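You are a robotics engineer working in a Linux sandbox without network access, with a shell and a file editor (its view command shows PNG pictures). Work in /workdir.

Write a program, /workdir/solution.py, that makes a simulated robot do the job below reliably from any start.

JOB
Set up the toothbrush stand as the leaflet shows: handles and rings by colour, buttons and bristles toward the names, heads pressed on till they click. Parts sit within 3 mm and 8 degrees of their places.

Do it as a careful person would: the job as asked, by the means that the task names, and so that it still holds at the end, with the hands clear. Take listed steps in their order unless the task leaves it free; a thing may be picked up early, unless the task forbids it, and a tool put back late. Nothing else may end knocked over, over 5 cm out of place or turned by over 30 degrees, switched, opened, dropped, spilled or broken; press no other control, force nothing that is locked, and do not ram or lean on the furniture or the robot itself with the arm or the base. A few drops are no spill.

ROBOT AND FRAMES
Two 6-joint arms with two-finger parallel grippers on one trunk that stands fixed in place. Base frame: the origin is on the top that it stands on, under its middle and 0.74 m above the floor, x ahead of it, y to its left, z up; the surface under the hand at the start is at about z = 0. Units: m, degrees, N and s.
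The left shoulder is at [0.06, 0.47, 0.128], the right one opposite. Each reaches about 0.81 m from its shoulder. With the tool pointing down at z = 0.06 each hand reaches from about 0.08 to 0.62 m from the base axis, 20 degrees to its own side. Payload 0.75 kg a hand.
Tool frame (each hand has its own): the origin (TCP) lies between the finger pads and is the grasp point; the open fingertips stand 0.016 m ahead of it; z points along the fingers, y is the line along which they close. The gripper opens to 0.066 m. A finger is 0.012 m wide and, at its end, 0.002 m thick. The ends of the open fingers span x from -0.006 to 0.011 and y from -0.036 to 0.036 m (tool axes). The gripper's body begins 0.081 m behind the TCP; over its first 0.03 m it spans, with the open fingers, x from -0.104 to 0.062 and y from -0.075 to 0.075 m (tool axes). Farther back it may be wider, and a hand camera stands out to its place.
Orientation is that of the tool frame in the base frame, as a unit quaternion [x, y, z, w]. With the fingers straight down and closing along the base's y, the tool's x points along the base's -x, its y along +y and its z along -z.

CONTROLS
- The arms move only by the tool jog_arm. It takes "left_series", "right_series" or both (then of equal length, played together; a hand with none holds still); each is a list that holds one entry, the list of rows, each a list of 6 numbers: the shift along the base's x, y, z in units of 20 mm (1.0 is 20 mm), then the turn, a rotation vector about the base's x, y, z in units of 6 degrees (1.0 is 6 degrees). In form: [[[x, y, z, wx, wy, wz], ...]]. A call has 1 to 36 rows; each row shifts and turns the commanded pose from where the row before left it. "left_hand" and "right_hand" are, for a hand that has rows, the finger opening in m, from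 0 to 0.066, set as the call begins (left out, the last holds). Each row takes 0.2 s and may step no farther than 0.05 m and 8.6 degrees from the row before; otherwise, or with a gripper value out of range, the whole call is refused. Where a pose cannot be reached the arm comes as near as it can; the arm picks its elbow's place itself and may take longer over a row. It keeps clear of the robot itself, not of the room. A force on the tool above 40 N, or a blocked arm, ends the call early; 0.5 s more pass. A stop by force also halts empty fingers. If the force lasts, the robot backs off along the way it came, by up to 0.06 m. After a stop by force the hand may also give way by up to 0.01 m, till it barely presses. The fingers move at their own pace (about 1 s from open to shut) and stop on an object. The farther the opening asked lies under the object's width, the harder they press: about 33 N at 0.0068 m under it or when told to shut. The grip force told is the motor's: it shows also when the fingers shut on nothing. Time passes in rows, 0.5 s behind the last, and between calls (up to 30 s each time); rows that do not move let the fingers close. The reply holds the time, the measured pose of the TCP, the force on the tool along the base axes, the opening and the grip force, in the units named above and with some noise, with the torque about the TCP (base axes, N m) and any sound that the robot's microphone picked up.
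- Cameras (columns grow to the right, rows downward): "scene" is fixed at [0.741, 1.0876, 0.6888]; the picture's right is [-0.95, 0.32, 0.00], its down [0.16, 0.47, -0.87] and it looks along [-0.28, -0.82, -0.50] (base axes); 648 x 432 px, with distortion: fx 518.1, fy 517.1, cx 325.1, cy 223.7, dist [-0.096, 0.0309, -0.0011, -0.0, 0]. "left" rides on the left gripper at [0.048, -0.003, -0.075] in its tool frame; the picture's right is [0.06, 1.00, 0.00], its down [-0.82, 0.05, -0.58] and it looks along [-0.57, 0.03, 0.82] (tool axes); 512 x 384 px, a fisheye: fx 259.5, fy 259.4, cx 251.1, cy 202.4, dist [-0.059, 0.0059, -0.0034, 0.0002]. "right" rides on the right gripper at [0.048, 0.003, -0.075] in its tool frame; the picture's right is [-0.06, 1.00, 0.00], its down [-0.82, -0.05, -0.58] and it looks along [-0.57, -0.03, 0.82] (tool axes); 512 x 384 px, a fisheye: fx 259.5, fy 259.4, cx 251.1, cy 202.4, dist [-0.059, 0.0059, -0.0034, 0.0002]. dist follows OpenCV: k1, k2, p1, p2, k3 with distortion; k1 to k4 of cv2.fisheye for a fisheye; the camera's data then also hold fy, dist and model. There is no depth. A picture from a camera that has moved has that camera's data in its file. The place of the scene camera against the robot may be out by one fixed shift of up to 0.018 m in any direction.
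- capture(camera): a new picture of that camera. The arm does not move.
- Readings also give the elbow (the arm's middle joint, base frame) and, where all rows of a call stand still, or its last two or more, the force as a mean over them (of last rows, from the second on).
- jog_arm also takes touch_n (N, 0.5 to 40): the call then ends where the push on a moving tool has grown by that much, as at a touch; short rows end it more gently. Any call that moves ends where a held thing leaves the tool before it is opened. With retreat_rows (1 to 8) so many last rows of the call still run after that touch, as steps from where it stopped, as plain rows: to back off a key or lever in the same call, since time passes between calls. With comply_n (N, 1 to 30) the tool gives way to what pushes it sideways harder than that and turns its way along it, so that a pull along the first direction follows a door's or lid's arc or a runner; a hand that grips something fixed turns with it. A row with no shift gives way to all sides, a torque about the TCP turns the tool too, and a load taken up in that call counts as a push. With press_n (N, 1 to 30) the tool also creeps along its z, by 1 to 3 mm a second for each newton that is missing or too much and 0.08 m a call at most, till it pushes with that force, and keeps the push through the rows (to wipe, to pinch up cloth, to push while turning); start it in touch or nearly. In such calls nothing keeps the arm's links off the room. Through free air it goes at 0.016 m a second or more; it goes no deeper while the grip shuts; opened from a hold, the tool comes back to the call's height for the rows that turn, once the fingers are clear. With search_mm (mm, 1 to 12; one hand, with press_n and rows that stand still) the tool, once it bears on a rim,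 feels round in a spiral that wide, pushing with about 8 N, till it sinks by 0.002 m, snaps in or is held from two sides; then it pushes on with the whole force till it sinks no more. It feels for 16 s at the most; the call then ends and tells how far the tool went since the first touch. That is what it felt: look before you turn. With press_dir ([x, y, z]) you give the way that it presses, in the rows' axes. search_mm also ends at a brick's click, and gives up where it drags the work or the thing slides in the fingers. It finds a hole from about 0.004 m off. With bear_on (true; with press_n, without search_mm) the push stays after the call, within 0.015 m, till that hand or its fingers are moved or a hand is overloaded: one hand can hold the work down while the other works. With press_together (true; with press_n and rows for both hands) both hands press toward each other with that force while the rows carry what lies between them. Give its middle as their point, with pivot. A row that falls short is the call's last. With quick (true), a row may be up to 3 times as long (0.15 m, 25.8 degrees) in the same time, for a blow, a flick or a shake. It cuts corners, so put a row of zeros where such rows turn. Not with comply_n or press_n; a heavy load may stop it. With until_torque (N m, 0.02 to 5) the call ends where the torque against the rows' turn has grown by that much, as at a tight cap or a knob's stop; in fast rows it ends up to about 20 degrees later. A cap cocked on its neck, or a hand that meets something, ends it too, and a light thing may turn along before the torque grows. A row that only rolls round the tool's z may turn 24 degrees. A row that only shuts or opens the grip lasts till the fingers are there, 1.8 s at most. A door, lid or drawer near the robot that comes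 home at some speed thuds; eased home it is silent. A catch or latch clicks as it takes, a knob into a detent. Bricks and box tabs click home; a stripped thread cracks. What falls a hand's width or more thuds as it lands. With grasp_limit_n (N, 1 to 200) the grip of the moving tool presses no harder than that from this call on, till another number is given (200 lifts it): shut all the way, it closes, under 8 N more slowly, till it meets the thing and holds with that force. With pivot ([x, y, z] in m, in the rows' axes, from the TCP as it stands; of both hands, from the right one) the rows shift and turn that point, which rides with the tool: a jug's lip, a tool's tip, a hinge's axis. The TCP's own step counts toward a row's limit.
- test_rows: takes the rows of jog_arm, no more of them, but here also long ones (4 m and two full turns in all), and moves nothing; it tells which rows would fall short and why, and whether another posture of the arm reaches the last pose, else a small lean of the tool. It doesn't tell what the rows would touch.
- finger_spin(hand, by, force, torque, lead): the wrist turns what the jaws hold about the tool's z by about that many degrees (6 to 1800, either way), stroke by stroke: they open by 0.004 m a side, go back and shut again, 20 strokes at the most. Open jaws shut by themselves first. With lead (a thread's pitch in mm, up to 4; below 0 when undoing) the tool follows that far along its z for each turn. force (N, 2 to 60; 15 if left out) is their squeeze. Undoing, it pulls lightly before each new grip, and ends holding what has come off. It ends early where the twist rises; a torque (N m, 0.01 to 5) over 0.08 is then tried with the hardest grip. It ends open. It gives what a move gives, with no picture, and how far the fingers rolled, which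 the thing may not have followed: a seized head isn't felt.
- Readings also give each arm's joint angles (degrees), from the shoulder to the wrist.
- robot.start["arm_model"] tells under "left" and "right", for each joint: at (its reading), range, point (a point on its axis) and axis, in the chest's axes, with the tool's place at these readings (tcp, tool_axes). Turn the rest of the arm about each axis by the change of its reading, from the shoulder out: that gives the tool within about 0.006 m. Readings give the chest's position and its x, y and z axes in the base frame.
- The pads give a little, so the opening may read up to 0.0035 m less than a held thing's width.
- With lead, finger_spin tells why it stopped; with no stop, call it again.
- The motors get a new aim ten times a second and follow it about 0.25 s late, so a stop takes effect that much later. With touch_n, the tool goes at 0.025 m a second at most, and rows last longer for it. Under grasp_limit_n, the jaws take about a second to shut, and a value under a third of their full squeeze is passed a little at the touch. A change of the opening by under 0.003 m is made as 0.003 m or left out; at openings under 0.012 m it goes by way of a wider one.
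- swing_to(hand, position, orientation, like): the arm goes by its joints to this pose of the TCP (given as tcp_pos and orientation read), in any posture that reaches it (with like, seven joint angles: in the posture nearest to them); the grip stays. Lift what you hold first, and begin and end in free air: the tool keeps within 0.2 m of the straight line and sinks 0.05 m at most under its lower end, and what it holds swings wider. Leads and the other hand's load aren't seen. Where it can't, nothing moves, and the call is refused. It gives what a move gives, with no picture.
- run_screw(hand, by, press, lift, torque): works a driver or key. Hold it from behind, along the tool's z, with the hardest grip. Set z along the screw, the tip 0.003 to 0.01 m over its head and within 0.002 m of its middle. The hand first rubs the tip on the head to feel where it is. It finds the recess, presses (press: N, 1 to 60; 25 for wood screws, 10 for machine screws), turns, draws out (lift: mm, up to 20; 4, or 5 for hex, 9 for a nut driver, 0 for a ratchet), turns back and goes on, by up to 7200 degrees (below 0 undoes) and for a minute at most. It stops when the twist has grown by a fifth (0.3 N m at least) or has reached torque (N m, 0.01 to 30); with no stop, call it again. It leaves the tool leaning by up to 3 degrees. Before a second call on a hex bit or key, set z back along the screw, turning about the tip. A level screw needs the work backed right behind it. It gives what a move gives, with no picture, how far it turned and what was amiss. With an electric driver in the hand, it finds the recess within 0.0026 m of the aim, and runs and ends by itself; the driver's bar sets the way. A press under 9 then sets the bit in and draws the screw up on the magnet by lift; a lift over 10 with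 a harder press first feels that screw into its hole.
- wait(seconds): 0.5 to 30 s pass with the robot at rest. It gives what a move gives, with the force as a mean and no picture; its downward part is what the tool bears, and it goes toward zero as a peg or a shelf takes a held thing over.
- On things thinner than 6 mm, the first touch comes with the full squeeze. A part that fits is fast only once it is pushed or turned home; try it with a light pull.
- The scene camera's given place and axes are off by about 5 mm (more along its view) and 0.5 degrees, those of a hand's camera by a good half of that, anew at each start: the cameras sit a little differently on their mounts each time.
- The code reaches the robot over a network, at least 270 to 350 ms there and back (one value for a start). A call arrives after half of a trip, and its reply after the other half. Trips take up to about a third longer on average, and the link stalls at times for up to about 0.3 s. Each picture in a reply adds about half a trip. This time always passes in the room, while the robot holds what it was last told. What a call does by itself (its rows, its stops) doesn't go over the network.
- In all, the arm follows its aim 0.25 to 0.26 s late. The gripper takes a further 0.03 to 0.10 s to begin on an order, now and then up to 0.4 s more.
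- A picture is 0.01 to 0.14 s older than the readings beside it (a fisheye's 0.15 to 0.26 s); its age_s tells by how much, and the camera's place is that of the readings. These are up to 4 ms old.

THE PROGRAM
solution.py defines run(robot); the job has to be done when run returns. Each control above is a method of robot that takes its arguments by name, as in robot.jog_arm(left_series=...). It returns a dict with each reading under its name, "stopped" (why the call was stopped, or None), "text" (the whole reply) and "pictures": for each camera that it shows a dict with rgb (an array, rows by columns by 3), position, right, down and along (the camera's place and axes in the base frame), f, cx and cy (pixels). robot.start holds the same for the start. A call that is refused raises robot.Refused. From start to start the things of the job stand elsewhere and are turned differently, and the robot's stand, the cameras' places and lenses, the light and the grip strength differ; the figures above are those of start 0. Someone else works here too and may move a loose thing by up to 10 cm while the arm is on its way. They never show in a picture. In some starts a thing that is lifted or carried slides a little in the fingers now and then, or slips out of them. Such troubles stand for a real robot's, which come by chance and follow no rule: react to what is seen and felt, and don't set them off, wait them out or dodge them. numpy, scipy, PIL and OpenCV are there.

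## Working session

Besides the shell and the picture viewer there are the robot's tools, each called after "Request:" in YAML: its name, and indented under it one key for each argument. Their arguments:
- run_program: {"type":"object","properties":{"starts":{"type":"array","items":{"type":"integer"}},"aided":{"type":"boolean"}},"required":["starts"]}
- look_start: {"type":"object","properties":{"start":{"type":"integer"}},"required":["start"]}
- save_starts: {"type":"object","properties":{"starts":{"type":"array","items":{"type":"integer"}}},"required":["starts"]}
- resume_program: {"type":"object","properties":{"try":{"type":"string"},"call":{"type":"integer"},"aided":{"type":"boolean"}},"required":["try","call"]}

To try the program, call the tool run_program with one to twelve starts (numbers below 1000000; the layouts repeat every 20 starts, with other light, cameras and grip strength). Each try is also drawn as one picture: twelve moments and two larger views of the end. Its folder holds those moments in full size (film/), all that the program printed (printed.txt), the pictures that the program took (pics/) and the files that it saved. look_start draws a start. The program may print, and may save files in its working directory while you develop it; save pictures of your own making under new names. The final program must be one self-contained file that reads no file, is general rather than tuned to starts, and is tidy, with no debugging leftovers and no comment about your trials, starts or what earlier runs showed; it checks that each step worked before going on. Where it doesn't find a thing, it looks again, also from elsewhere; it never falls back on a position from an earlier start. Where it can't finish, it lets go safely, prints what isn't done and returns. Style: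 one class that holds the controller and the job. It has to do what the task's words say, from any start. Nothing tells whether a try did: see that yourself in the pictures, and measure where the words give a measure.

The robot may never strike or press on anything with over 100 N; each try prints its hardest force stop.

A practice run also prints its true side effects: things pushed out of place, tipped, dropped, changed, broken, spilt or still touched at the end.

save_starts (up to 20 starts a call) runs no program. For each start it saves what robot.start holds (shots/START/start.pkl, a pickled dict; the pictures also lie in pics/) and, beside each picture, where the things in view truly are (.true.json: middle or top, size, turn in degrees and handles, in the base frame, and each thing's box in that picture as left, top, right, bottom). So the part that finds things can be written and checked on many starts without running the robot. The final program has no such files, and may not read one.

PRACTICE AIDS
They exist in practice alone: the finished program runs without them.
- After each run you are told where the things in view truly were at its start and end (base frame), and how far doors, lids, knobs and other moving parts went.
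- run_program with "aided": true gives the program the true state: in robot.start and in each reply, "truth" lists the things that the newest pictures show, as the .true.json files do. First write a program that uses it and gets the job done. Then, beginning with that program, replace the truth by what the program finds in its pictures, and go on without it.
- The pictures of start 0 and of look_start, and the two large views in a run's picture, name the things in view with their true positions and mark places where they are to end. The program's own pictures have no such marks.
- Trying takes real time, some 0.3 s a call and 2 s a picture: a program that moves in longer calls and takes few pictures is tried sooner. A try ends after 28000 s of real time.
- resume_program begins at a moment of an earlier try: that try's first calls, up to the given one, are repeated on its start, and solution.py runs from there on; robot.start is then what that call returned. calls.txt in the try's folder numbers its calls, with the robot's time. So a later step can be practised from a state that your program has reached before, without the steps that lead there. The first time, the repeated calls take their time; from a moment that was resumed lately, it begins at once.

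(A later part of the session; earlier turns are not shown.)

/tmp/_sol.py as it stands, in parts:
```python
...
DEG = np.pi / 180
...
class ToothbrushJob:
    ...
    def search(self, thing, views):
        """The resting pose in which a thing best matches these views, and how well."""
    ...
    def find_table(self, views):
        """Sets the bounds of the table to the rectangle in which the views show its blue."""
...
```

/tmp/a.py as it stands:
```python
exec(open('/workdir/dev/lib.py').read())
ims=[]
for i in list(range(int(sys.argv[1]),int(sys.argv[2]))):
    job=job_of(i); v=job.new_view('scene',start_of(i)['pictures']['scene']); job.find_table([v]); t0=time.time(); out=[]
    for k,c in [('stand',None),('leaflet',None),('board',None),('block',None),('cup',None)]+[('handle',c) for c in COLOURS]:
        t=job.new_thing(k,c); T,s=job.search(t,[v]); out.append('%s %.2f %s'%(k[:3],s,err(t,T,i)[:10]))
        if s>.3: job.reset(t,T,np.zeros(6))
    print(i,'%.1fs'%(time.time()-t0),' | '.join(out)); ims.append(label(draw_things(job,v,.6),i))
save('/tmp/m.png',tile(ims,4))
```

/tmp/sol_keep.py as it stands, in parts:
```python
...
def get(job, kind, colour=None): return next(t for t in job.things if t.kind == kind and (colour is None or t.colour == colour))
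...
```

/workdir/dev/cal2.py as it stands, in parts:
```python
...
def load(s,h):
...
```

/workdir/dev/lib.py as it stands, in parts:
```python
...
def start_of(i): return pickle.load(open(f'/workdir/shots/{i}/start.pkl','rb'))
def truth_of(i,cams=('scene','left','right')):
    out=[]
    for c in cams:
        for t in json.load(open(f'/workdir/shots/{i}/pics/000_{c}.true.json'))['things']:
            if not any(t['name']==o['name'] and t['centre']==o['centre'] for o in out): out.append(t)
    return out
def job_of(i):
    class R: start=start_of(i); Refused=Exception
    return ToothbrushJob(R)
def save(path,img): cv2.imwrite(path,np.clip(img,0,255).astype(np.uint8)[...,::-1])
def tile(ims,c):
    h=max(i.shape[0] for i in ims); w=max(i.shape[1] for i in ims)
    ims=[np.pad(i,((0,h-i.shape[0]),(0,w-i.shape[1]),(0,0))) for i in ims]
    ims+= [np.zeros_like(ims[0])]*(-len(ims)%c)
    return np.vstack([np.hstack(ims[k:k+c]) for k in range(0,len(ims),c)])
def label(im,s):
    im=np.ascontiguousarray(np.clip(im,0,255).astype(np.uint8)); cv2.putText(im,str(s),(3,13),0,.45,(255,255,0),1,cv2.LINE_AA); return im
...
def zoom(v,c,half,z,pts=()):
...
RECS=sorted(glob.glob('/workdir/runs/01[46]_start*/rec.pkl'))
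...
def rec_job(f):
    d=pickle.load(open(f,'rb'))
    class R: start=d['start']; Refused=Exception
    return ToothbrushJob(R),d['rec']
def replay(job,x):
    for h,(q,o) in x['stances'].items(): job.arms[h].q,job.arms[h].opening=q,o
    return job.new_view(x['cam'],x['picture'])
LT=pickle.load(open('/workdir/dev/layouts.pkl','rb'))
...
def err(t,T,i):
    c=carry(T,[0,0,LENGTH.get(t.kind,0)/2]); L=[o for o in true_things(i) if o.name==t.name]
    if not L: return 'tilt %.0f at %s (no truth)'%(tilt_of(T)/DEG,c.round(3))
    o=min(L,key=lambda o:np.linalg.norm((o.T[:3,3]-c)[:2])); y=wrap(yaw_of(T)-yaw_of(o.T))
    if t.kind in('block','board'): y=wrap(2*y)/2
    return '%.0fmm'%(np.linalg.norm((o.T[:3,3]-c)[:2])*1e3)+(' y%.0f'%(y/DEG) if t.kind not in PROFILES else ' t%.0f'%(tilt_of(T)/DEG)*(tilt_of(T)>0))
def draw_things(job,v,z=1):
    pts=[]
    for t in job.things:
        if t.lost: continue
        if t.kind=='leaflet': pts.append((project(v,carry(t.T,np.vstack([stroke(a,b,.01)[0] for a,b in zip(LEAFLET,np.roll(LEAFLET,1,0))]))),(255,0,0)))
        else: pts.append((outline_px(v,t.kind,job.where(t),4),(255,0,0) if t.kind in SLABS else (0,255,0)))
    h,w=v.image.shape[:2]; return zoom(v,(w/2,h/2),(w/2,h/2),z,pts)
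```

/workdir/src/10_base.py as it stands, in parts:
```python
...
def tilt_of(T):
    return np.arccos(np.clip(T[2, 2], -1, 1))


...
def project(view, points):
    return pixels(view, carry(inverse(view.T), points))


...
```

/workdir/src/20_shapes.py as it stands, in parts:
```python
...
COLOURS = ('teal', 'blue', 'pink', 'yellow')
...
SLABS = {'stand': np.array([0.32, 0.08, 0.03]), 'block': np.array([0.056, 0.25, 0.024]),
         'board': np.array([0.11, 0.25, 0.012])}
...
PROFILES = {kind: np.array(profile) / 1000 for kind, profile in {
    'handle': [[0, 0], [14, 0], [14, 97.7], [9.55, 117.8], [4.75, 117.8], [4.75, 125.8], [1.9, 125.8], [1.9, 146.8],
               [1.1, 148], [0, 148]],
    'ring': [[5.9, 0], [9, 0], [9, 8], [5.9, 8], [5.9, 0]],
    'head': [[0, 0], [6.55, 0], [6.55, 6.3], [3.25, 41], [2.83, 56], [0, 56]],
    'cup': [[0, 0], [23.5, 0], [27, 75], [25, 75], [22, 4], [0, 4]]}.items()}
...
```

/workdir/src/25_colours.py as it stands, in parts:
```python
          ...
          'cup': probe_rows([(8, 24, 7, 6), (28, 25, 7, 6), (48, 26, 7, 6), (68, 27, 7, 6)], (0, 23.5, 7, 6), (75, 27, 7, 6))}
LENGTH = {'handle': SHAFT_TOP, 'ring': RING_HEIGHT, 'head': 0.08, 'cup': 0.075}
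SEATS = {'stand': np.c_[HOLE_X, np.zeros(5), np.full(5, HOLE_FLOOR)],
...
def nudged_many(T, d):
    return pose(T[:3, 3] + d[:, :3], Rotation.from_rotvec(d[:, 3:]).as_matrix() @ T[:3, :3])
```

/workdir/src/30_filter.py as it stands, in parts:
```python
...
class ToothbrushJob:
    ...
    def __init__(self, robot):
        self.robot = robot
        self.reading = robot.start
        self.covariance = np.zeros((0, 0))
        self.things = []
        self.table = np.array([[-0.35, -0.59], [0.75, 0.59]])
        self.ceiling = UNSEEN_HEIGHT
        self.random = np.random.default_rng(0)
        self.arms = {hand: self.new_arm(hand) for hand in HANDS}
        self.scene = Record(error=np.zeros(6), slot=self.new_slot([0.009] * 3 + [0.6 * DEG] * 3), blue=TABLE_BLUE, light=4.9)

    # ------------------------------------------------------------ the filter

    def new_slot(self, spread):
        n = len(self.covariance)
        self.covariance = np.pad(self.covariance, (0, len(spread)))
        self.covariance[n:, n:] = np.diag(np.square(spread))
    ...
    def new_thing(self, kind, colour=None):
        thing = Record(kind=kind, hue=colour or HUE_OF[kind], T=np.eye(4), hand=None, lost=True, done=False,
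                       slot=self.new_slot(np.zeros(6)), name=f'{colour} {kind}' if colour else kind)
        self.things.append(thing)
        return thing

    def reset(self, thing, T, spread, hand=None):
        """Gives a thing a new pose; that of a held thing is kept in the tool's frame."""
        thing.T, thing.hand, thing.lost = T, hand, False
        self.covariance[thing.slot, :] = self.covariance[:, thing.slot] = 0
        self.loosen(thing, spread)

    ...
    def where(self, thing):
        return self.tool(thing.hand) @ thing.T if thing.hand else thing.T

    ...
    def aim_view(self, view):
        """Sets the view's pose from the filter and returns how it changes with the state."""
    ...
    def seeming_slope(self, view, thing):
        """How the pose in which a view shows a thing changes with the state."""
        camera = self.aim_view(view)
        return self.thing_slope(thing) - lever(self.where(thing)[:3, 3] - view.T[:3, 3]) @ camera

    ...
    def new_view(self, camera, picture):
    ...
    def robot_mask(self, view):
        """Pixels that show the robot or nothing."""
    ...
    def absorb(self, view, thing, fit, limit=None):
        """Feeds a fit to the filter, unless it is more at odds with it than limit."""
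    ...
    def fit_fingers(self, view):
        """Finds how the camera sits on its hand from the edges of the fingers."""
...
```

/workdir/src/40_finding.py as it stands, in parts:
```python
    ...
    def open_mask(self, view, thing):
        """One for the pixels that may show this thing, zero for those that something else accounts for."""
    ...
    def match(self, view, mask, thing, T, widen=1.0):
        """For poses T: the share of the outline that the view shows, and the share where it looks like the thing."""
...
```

View /tmp/m.png

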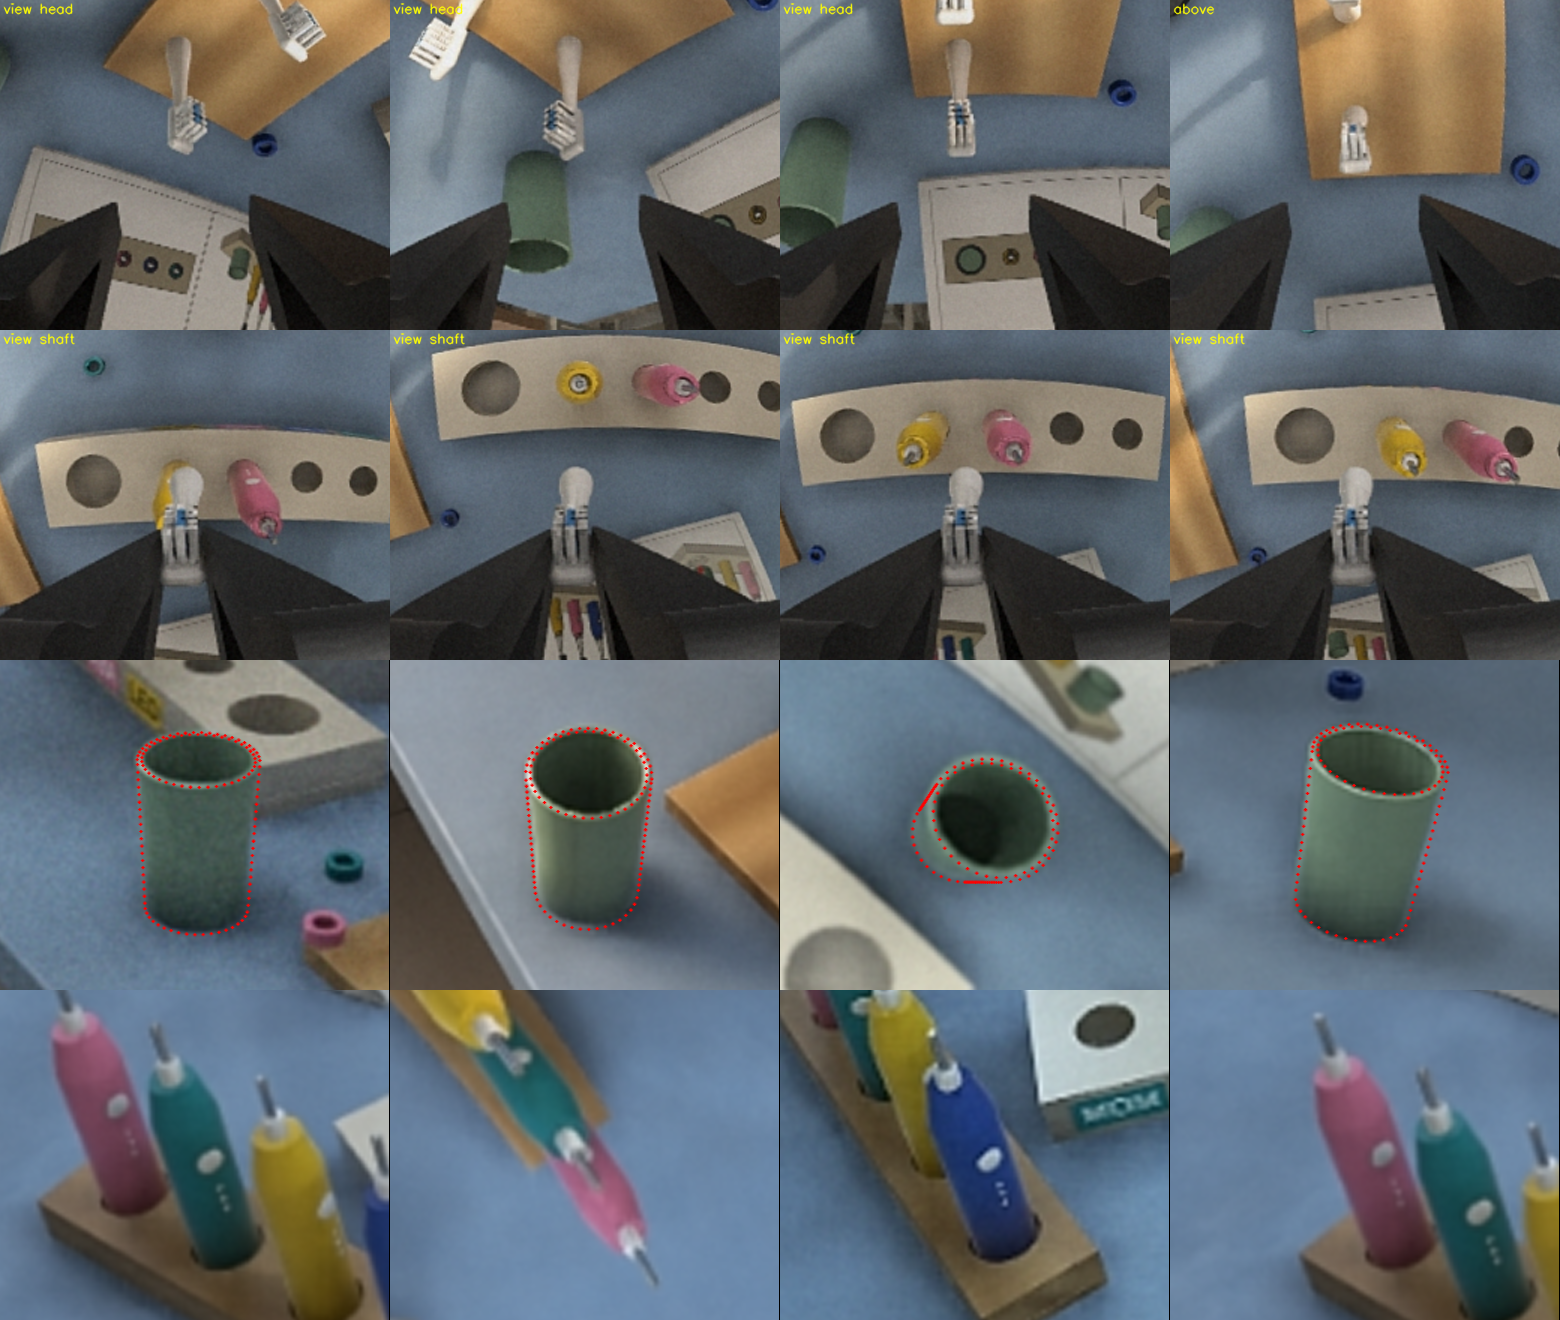

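```bash
cd /workdir && sed -i "s/\*(tilt_of(T)>0))/*int(tilt_of(T)>0))/" dev/lib.py && python3 /tmp/a.py 40 60
```

```text
40 0.7s sta 0.87 14mm y0 | lea 0.67 24mm y-0 | boa 0.79 16mm y-2 | blo 0.63 10mm y-1 | cup 0.81 19mm | han 0.75 39mm t46 | han 0.71 16mm t56 | han 0.69 26mm | han 0.54 19mm
41 0.7s sta 0.84 15mm y-0 | lea 0.68 12mm y2 | boa 0.83 7mm y-0 | blo 0.59 17mm y-6 | cup 0.85 6mm | han 0.70 21mm | han 0.71 18mm | han 0.71 91mm t90 | han 0.73 18mm
42 0.7s sta 0.54 373mm y-15 | lea 0.44 224mm y-53 | boa 0.77 18mm y-0 | blo 0.44 75mm y-43 | cup 0.86 20mm | han 0.32 578mm t52 | han 0.23 506mm | han 0.42 432mm t90 | han 0.14 386mm
43 0.7s sta 0.82 6mm y0 | lea 0.66 tilt 0 at  | boa 0.83 11mm y0 | blo 0.58 6mm y-2 | cup 0.72 18mm | han 0.60 7mm | han 0.11 276mm | han 0.72 7mm | han 0.69 6mm
44 0.7s sta 0.77 21mm y4 | lea 0.67 18mm y-1 | boa 0.89 5mm y-2 | blo 0.68 22mm y-0 | cup 0.81 16mm | han 0.69 17mm t52 | han 0.75 21mm | han 0.65 21mm | han 0.72 21mm
45 0.7s sta 0.83 9mm y-1 | lea 0.69 7mm y-1 | boa 0.76 9mm y2 | blo 0.59 19mm y-1 | cup 0.71 14mm | han 0.65 14mm | han 0.58 10mm | han 0.66 10mm | han 0.67 12mm
46 0.7s sta 0.47 461mm y92 | lea 0.62 tilt 0 at  | boa 0.82 9mm y1 | blo 0.57 16mm y-2 | cup 0.82 10mm | han 0.53 48mm t90 | han 0.00 189mm | han 0.63 19mm | han 0.61 36mm t44
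47 0.7s sta 0.82 2mm y-1 | lea 0.69 tilt 0 at  | boa 0.85 6mm y0 | blo 0.50 8mm y1 | cup 0.60 12mm t78 | han 0.65 35mm t90 | han 0.16 568mm t90 | han 0.72 71mm t90 | han 0.70 56mm t90
48 0.7s sta 0.84 20mm y-0 | lea 0.65 28mm y-2 | boa 0.87 12mm y1 | blo 0.64 21mm y0 | cup 0.11 696mm | han 0.73 59mm t90 | han 0.74 55mm t90 | han 0.73 27mm | han 0.73 21mm
49 0.7s sta 0.87 14mm y-0 | lea 0.75 20mm y2 | boa 0.81 8mm y3 | blo 0.66 21mm y-2 | cup 0.91 13mm | han 0.75 12mm | han 0.75 18mm | han 0.74 19mm | han 0.75 22mm
50 0.7s sta 0.82 10mm y-0 | lea 0.61 14mm y-1 | boa 0.76 10mm y1 | blo 0.64 9mm y1 | cup 0.74 13mm | han 0.65 11mm | han 0.62 9mm | han 0.62 4mm t48 | han 0.66 2mm
51 0.7s sta 0.83 18mm y-0 | lea 0.71 23mm y1 | boa 0.86 14mm y0 | blo 0.66 19mm y-2 | cup 0.11 241mm | han 0.67 20mm | han 0.68 59mm t90 | han 0.73 21mm | han 0.24 319mm t56
52 0.7s sta 0.84 6mm y-0 | lea 0.62 9mm y-1 | boa 0.88 7mm y-0 | blo 0.57 5mm y-5 | cup 0.79 6mm | han 0.72 3mm | han 0.60 3mm | han 0.72 4mm | han 0.73 3mm
53 0.7s sta 0.84 20mm y-1 | lea 0.65 19mm y-4 | boa 0.88 6mm y0 | blo 0.65 26mm y1 | cup 0.88 14mm | han 0.74 30mm | han 0.74 31mm | han 0.71 33mm | han 0.73 29mm
54 0.7s sta 0.82 17mm y1 | lea 0.69 13mm y1 | boa 0.84 17mm y-1 | blo 0.63 17mm y-0 | cup 0.86 14mm | han 0.69 15mm | han 0.68 14mm | han 0.72 22mm | han 0.69 12mm
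55 0.7s sta 0.84 24mm y-1 | lea 0.61 45mm y1 | boa 0.85 22mm y-2 | blo 0.59 23mm y-3 | cup 0.74 30mm | han 0.65 9mm | han 0.54 18mm t90 | han 0.68 49mm | han 0.57 529mm t49
56 0.7s sta 0.85 9mm y-1 | lea 0.74 12mm y0 | boa 0.86 9mm y1 | blo 0.50 19mm y3 | cup 0.68 6mm | han 0.64 55mm t90 | han 0.71 19mm | han 0.70 16mm | han 0.72 82mm t90
57 0.7s sta 0.84 14mm y-0 | lea 0.67 19mm y2 | boa 0.86 12mm y1 | blo 0.65 9mm y-9 | cup 0.90 11mm | han 0.74 30mm | han 0.75 18mm | han 0.73 32mm | han 0.72 15mm
58 0.7s sta 0.82 6mm y-0 | lea 0.59 17mm y-0 | boa 0.80 6mm y0 | blo 0.53 13mm y-5 | cup 0.86 15mm | han 0.64 14mm | han 0.70 10mm | han 0.65 84mm t80 | han 0.65 9mm
59 0.7s sta 0.60 120mm y2 | lea 0.46 74mm y-173 | boa 0.69 41mm y1 | blo 0.52 66mm y-7 | cup 0.84 56mm | han 0.65 57mm | han 0.64 84mm | han 0.63 160mm | han 0.63 131mm
```

```bash
cd /workdir && cat > /tmp/a.py <<'EOF'
exec(open('/workdir/dev/lib.py').read())
ims=[]
for i in (42,46,59):
    job=job_of(i); v=job.new_view('scene',start_of(i)['pictures']['scene']); job.find_table([v]); print(job.table.round(2).tolist())
    for k,c in [('stand',None),('leaflet',None),('board',None),('block',None),('cup',None)]+[('handle',c) for c in COLOURS]:
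        t=job.new_thing(k,c); T,s=job.search(t,[v])
        if s>.3: job.reset(t,T,np.zeros(6))
    ims.append(label(draw_things(job,v,.8),i))
save('/tmp/m.png',tile(ims,3))
for i in (19,59): print([(t['name'][:9],t['centre']) for t in truth_of(i)][:3])
EOF
python3 /tmp/a.py
```

```text
[[-0.41, -0.68], [0.32, 0.64]]
[[-0.36, -0.73], [0.37, 0.59]]
[[-0.08, -0.81], [0.69, 0.59]]
[('toothbrus', [0.446, -0.11, 0.015]), ('teal brus', [0.325, -0.352, 0.08]), ('teal mark', [0.577, 0.059, 0.004])]
[('toothbrus', [0.446, -0.11, 0.015]), ('teal brus', [0.325, -0.352, 0.08]), ('teal mark', [0.577, 0.059, 0.004])]
```

View /tmp/m.png

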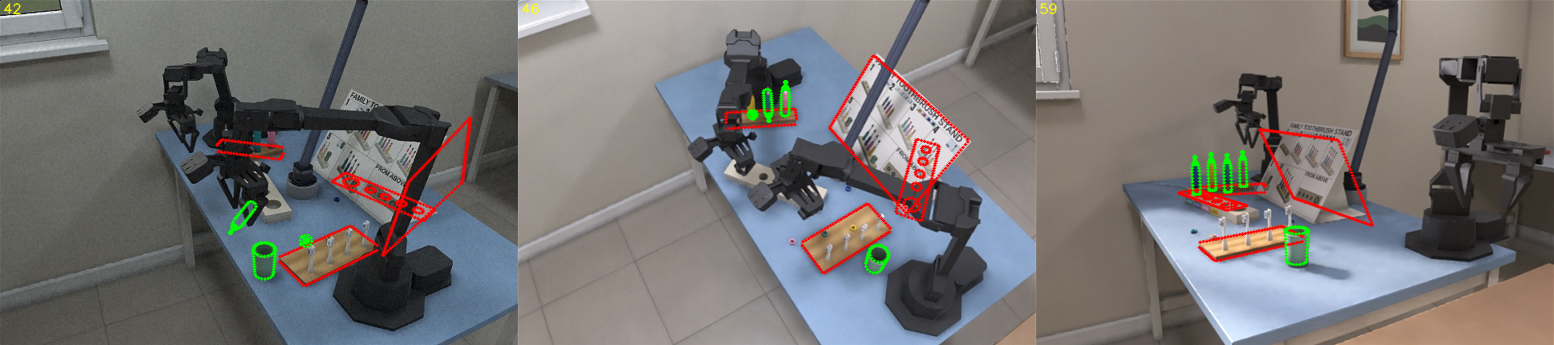

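```bash
cd /workdir && cat >> src/40_finding.py <<'EOF'

    def find(self, thing, views):
        """Searches the views for a thing and notes where it is; False if they do not show it."""
        thing.lost = True
        T, score = self.search(thing, views)
        if score < FOUND[thing.kind]:
            return False
        tilt = tilt_of(T)
        level = [0.0004, 0.5 * DEG] if tilt < DEG else [0.001, 4 * DEG] if tilt > 89 * DEG else [0.003, 12 * DEG]
        if thing.kind not in PROFILES:
            level = [0.0002, 0.05 * DEG]
        self.reset(thing, T, [0.008, 0.008, level[0], level[1], level[1], 4 * DEG])
        thing.facing = False
        return True

    def observe(self, view, thing):
        """Measures a thing in a view: True if that worked, False if it is not in its place, else None."""
        slope = self.seeming_slope(view, thing)
        prior, T = slope @ self.covariance @ slope.T, self.where(thing)
        mask = self.open_mask(view, thing)
        root = np.linalg.cholesky(prior + np.diag([0.0005] * 3 + [0.003] * 3) ** 2)
        x = np.zeros((1, 6))
        for step, n, kept, widen in ((1.3, 300, 15, 2), (0.5, 150, 8, 1.5), (0.25, 100, 4, 1), (0.12, 60, 1, 1)):
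            x = np.vstack([x, np.repeat(x, n // len(x), 0) + step * self.random.normal(size=(n // len(x) * len(x), 6))])
            shown, alike = self.match(view, mask, thing, nudged_many(T, x @ root.T), widen)
            if kept == 15 and shown.mean() < 0.2:
                return None
            order = np.argsort(0.004 * np.square(x).sum(1) - alike / (shown + 0.1))[:kept]
            x, shown, alike = x[order], shown[order], alike[order]
        thing.report = (shown[0], alike[0] / max(shown[0], .01))
        if alike[0] < 0.3 * shown[0]:
            return False if shown[0] > 0.5 else None
        start = root @ x[0] * (np.trace(prior[:3, :3]) > 0.0015 ** 2)
        fit = self.fit(view, thing, T, prior, start) if thing.kind != 'leaflet' else None
        ok = fit and fit.support > 0.6 and fit.count > (50 if thing.kind in SLABS else 14) and self.absorb(view, thing, fit, 40)
        thing.report += (fit.support, fit.count, getattr(fit, 'odds', -1)) if fit else ()
        return True if ok else None

    def find_stand(self, views):
        """Takes the stand from the view that shows it best; the views that agree set their cameras by it."""
        stand = self.stand
        found = sorted((self.search(stand, [view]) + (view,) for view in views), key=lambda one: -one[1])
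        if found[0][1] < FOUND['stand']:
            return []
        self.reset(stand, found[0][0], [0.05, 0.05, 0.0002, 0.05 * DEG, 0.05 * DEG, 6 * DEG])
        fit = self.fit(found[0][2], stand, stand.T, np.diag([0.005] * 3 + [2 * DEG] * 3) ** 2)
        if not fit or fit.support < 0.6:
            stand.lost = True
            return []
        self.absorb(found[0][2], stand, fit)
        return [found[0][2]] + [view for _, _, view in found[1:] if self.observe(view, stand)]

    def find_all(self, views):
        """Searches the views for all that is lost, the large things first."""
        for view in views:
            self.aim_view(view)
            view.blocked = self.robot_mask(view)
        for thing in self.things:
            if thing.lost and self.find(thing, views):
                for view in sorted(views, key=lambda view: np.linalg.norm(view.T[:3, 3] - thing.T[:3, 3])):
                    self.observe(view, thing)
EOF
python3 - <<'EOF'
p='/workdir/src/25_colours.py'; s=open(p).read()
s=s.replace("LENGTH =","FOUND = {'stand': 0.68, 'leaflet': 0.4, 'board': 0.5, 'block': 0.35, 'cup': 0.45, 'handle': 0.4, 'ring': 0.3, 'head': 0.35}\nLENGTH =")
open(p,'w').write(s)
p='/workdir/src/30_filter.py'; s=open(p).read()
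s=s.replace("light=4.9)\n\n    # ------------------------------------------------------------ the filter","""light=4.9)
        self.stand, self.leaflet, self.board, self.block, self.cup = map(
            self.new_thing, ('stand', 'leaflet', 'board', 'block', 'cup'))
        self.handles, self.rings = ([self.new_thing(kind, colour) for colour in COLOURS] for kind in ('handle', 'ring'))
        self.heads = [self.new_thing('head') for _ in COLOURS]

    # ------------------------------------------------------------ the filter""")
s=s.replace("lost=True, done=False,","lost=True, facing=False,")
open(p,'w').write(s)
EOF
cat > dev/t_survey.py <<'EOF'
exec(open('/workdir/dev/lib.py').read())
ims=[]
for f in RECS:
    i=int(f.split('start')[1].split('/')[0]); job,rec=rec_job(f); V=[]; t0=time.time()
    for x in rec:
        v=replay(job,x); V.append(v)
        if v.name!='scene': job.fit_fingers(v)
        else: job.find_table([v])
    V=V[2:]; t1=time.time(); ok=job.find_stand(V); t2=time.time(); job.find_table(V)
    S=job.search; sc={}
    def search(t,views):
        T,s=S(t,views); sc[id(t)]=s; return T,s
    job.search=search; job.find_all(V)
    print(i,'%.1f %.1f %.1f'%(t1-t0,t2-t1,time.time()-t2),len(ok),job.table.round(2).tolist(),' | '.join('%s %.2f %s'%(t.kind[:3],sc.get(id(t),0),'LOST' if t.lost else err(t,t.T,i)[:10]) for t in job.things))
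    ims+=[label(draw_things(job,v,.75),i) for v in V]
save('/tmp/m.png',tile(ims[:12],4)); pickle.dump(ims,open('/tmp/ims.pkl','wb'))
EOF
python3 dev/t_survey.py
```

```text
20 1.0 0.7 8.2 7 [[-0.04, -0.71], [0.67, 0.59]] sta 0.00 9mm y-0 | lea 0.56 3mm y0 | boa 0.81 11mm y0 | blo 0.65 8mm y0 | cup 0.91 10mm t0 | han 0.74 8mm t0 | han 0.72 9mm t0 | han 0.90 8mm t0 | han 0.68 8mm t0 | rin 0.65 10mm t0 | rin 0.32 7mm t90 | rin 0.89 9mm t0 | rin 0.77 9mm t0 | hea 0.90 12mm t1 | hea 0.91 12mm t0 | hea 0.87 11mm t0 | hea 0.83 13mm t0
21 1.1 0.7 8.7 7 [[-0.08, -0.59], [0.64, 0.71]] sta 0.00 3mm y1 | lea 0.86 3mm y0 | boa 0.81 1mm y-0 | blo 0.59 3mm y0 | cup 0.86 2mm t0 | han 0.75 3mm t0 | han 0.77 4mm t0 | han 0.92 4mm t0 | han 0.65 3mm t0 | rin 0.46 2mm t0 | rin 0.75 3mm t0 | rin 0.91 2mm t0 | rin 0.82 2mm t0 | hea 0.95 3mm t1 | hea 0.95 2mm t0 | hea 0.94 2mm t0 | hea 0.93 2mm t1
22 0.9 0.7 7.9 7 [[-0.38, -0.66], [0.32, 0.65]] sta 0.00 4mm y-1 | lea 0.56 155mm y-2 | boa 0.89 10mm y-1 | blo 0.68 5mm y-1 | cup 0.94 10mm t1 | han 0.74 2mm t1 | han 0.68 1mm t0 | han 0.89 4mm t0 | han 0.85 2mm t0 | rin 0.77 9mm t92 | rin 0.80 7mm t0 | rin 0.94 5mm t0 | rin 0.91 11mm t0 | hea 0.92 16mm t0 | hea 0.93 11mm t0 | hea 0.92 14mm t0 | hea 0.82 12mm t0
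36 0.9 0.7 8.4 7 [[-0.06, -0.69], [0.64, 0.6]] sta 0.00 2mm y-1 | lea 0.88 9mm y1 | boa 0.87 2mm y-0 | blo 0.75 4mm y-0 | cup 0.92 4mm t1 | han 0.81 4mm t1 | han 0.72 3mm t0 | han 0.92 5mm t0 | han 0.85 4mm t0 | rin 0.69 2mm t0 | rin 0.75 3mm t0 | rin 0.76 5mm t0 | rin 0.91 2mm t0 | hea 0.90 4mm t0 | hea 0.88 4mm t1 | hea 0.86 2mm t0 | hea 0.82 2mm t0
24 0.9 0.6 8.1 7 [[-0.38, -0.66], [0.32, 0.64]] sta 0.00 5mm y1 | lea 0.74 4mm y-0 | boa 0.83 5mm y1 | blo 0.75 12mm y0 | cup 0.92 5mm t1 | han 0.74 7mm t0 | han 0.79 7mm t0 | han 0.88 8mm t1 | han 0.76 7mm t1 | rin 0.83 4mm t0 | rin 0.55 1mm t0 | rin 0.89 3mm t0 | rin 0.31 4mm t0 | hea 0.94 4mm t0 | hea 0.90 6mm t0 | hea 0.86 5mm t1 | hea 0.85 5mm t0
25 1.0 0.7 8.7 7 [[-0.04, -0.71], [0.67, 0.59]] sta 0.00 1mm y-0 | lea 0.82 3mm y-1 | boa 0.83 1mm y0 | blo 0.56 3mm y-1 | cup 0.92 1mm t1 | han 0.81 4mm t0 | han 0.67 3mm t0 | han 0.94 3mm t1 | han 0.68 3mm t0 | rin 0.33 1mm t90 | rin 0.84 2mm t92 | rin 0.90 2mm t0 | rin 0.86 1mm t0 | hea 0.95 1mm t1 | hea 0.93 1mm t1 | hea 0.90 4mm t0 | hea 0.90 2mm t0
31 0.9 0.7 7.8 7 [[-0.08, -0.68], [0.63, 0.61]] sta 0.00 7mm y-0 | lea 0.87 9mm y-1 | boa 0.92 11mm y-0 | blo 0.72 6mm y-0 | cup 0.92 12mm t0 | han 0.83 5mm t1 | han 0.73 5mm t0 | han 0.92 5mm t0 | han 0.74 5mm t1 | rin 0.31 10mm t93 | rin 0.76 8mm t0 | rin 0.95 10mm t0 | rin 0.29 LOST | hea 0.94 10mm t0 | hea 0.94 12mm t1 | hea 0.92 12mm t1 | hea 0.90 7mm t1
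32 1.0 0.7 7.9 7 [[-0.06, -0.59], [0.64, 0.7]] sta 0.00 6mm y1 | lea 0.89 9mm y0 | boa 0.85 10mm y1 | blo 0.62 5mm y1 | cup 0.92 10mm t0 | han 0.77 6mm t1 | han 0.74 4mm t0 | han 0.89 6mm t0 | han 0.74 4mm t0 | rin 0.84 8mm t0 | rin 0.54 9mm t0 | rin 0.91 9mm t0 | rin 0.77 10mm t0 | hea 0.89 9mm t0 | hea 0.88 8mm t0 | hea 0.86 9mm t1 | hea 0.84 10mm t0
35 1.0 0.8 7.2 6 [[-0.07, -0.69], [0.64, 0.61]] sta 0.00 4mm y-0 | lea 0.92 7mm y1 | boa 0.92 6mm y0 | blo 0.59 4mm y0 | cup 0.87 6mm t0 | han 0.76 4mm t0 | han 0.76 5mm t0 | han 0.88 3mm t1 | han 0.78 5mm t0 | rin 0.40 8mm t90 | rin 0.78 5mm t89 | rin 0.92 6mm t0 | rin 0.91 6mm t0 | hea 0.94 3mm t0 | hea 0.93 5mm t0 | hea 0.93 5mm t0 | hea 0.89 6mm t0
```

```bash
cd /workdir && cat > /tmp/a.py <<'EOF'
exec(open('/workdir/dev/lib.py').read())
I=pickle.load(open('/tmp/ims.pkl','rb')); ims=[cv2.resize(x,None,fx=.8,fy=.8) for x in I[14:21]]
print([t for t in LT[2] if t['name']=='leaflet'])
crops=[]
for f in RECS:
    i=int(f.split('start')[1].split('/')[0]); job,rec=rec_job(f); V=[]
    for x in rec:
        v=replay(job,x); V.append(v)
        if v.name!='scene': job.fit_fingers(v)
        else: job.find_table([v])
    V=V[2:]; ok=job.find_stand(V); job.find_table(V); FOUND['ring']=.2; job.find_all(V); out=[]
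    for k,c in [('ring',c) for c in COLOURS]+[('handle',c) for c in COLOURS]+[('head',None),('cup',None),('board',None),('block',None)]:
        t=job.new_thing(k,c); T,s=job.search(t,V); s1=max(job.search(t,[v])[1] for v in V); out.append('%s %.2f/%.2f'%(k[:3],s,s1)); job.things.pop()
    print(i,' '.join(out))
    if i in(31,24):
        for r in (job.rings[3],job.rings[0]):
            for v in V: 
                u=project(v,r.T[:3,3]); a=zoom(v,u,(12,12),4); w=Record(image=np.dstack([v.like['wood'],v.like['green'],v.like[r.hue]])*255); crops.append(np.hstack([a,zoom(w,u,(12,12),4)]))
a=tile(ims,4); b=tile(crops,7); save('/tmp/m.png',tile([a,b],1)[:a.shape[0]+b.shape[0]])
EOF
python3 /tmp/a.py
```

```text
[{'name': 'leaflet', 'centre': [-0.21, 0.074, 0.133], 'size': [0.42, 0.193, 0.265], 'yaw': 92.0, 'tilt': 0, 'foot_top_z': [0.0, 0.265]}]
20 rin 0.00/0.00 rin 0.34/0.49 rin 0.39/0.53 rin 0.21/0.22 han 0.13/0.43 han 0.09/0.19 han 0.07/0.73 han 0.06/0.51 hea 0.66/0.75 cup 0.07/0.25 boa 0.28/0.25 blo 0.39/0.44
21 rin 0.23/0.27 rin 0.06/0.17 rin 0.27/0.41 rin 0.09/0.37 han 0.03/0.44 han 0.09/0.31 han 0.05/0.53 han 0.20/0.30 hea 0.64/0.69 cup 0.03/0.37 boa 0.27/0.27 blo 0.34/0.39
22 rin 0.25/0.26 rin 0.00/0.00 rin 0.17/0.57 rin 0.44/0.43 han 0.04/0.27 han 0.02/0.21 han 0.06/0.63 han 0.03/0.31 hea 0.65/0.78 cup 0.15/0.61 boa 0.11/0.28 blo 0.20/0.32
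36 rin 0.06/0.24 rin 0.16/0.32 rin 0.18/0.37 rin 0.15/0.16 han 0.05/0.25 han 0.04/0.21 han 0.21/0.38 han 0.16/0.38 hea 0.58/0.84 cup 0.09/0.53 boa 0.22/0.25 blo 0.36/0.36
24 rin 0.01/0.14 rin 0.07/0.39 rin 0.39/0.62 rin 0.28/0.60 han 0.06/0.30 han 0.15/0.23 han 0.06/0.55 han 0.06/0.14 hea 0.66/0.67 cup 0.04/0.37 boa 0.23/0.30 blo 0.33/0.53
25 rin 0.00/0.00 rin 0.00/0.00 rin 0.22/0.51 rin 0.21/0.10 han 0.05/0.19 han 0.04/0.34 han 0.05/0.54 han 0.04/0.28 hea 0.60/0.74 cup 0.07/0.21 boa 0.20/0.20 blo 0.32/0.34
31 rin 0.04/0.05 rin 0.00/0.00 rin 0.02/0.12 rin 0.08/0.05 han 0.41/0.41 han 0.11/0.18 han 0.07/0.62 han 0.06/0.56 hea 0.45/0.75 cup 0.10/0.32 boa 0.22/0.24 blo 0.29/0.31
32 rin 0.00/0.00 rin 0.00/0.00 rin 0.23/0.30 rin 0.09/0.15 han 0.04/0.24 han 0.07/0.22 han 0.08/0.63 han 0.06/0.47 hea 0.59/0.64 cup 0.39/0.15 boa 0.16/0.19 blo 0.33/0.37
35 rin 0.11/0.12 rin 0.21/0.37 rin 0.61/0.59 rin 0.20/0.08 han 0.05/0.20 han 0.06/0.50 han 0.24/0.64 han 0.13/0.13 hea 0.62/0.68 cup 0.55/0.47 boa 0.24/0.24 blo 0.34/0.35
```

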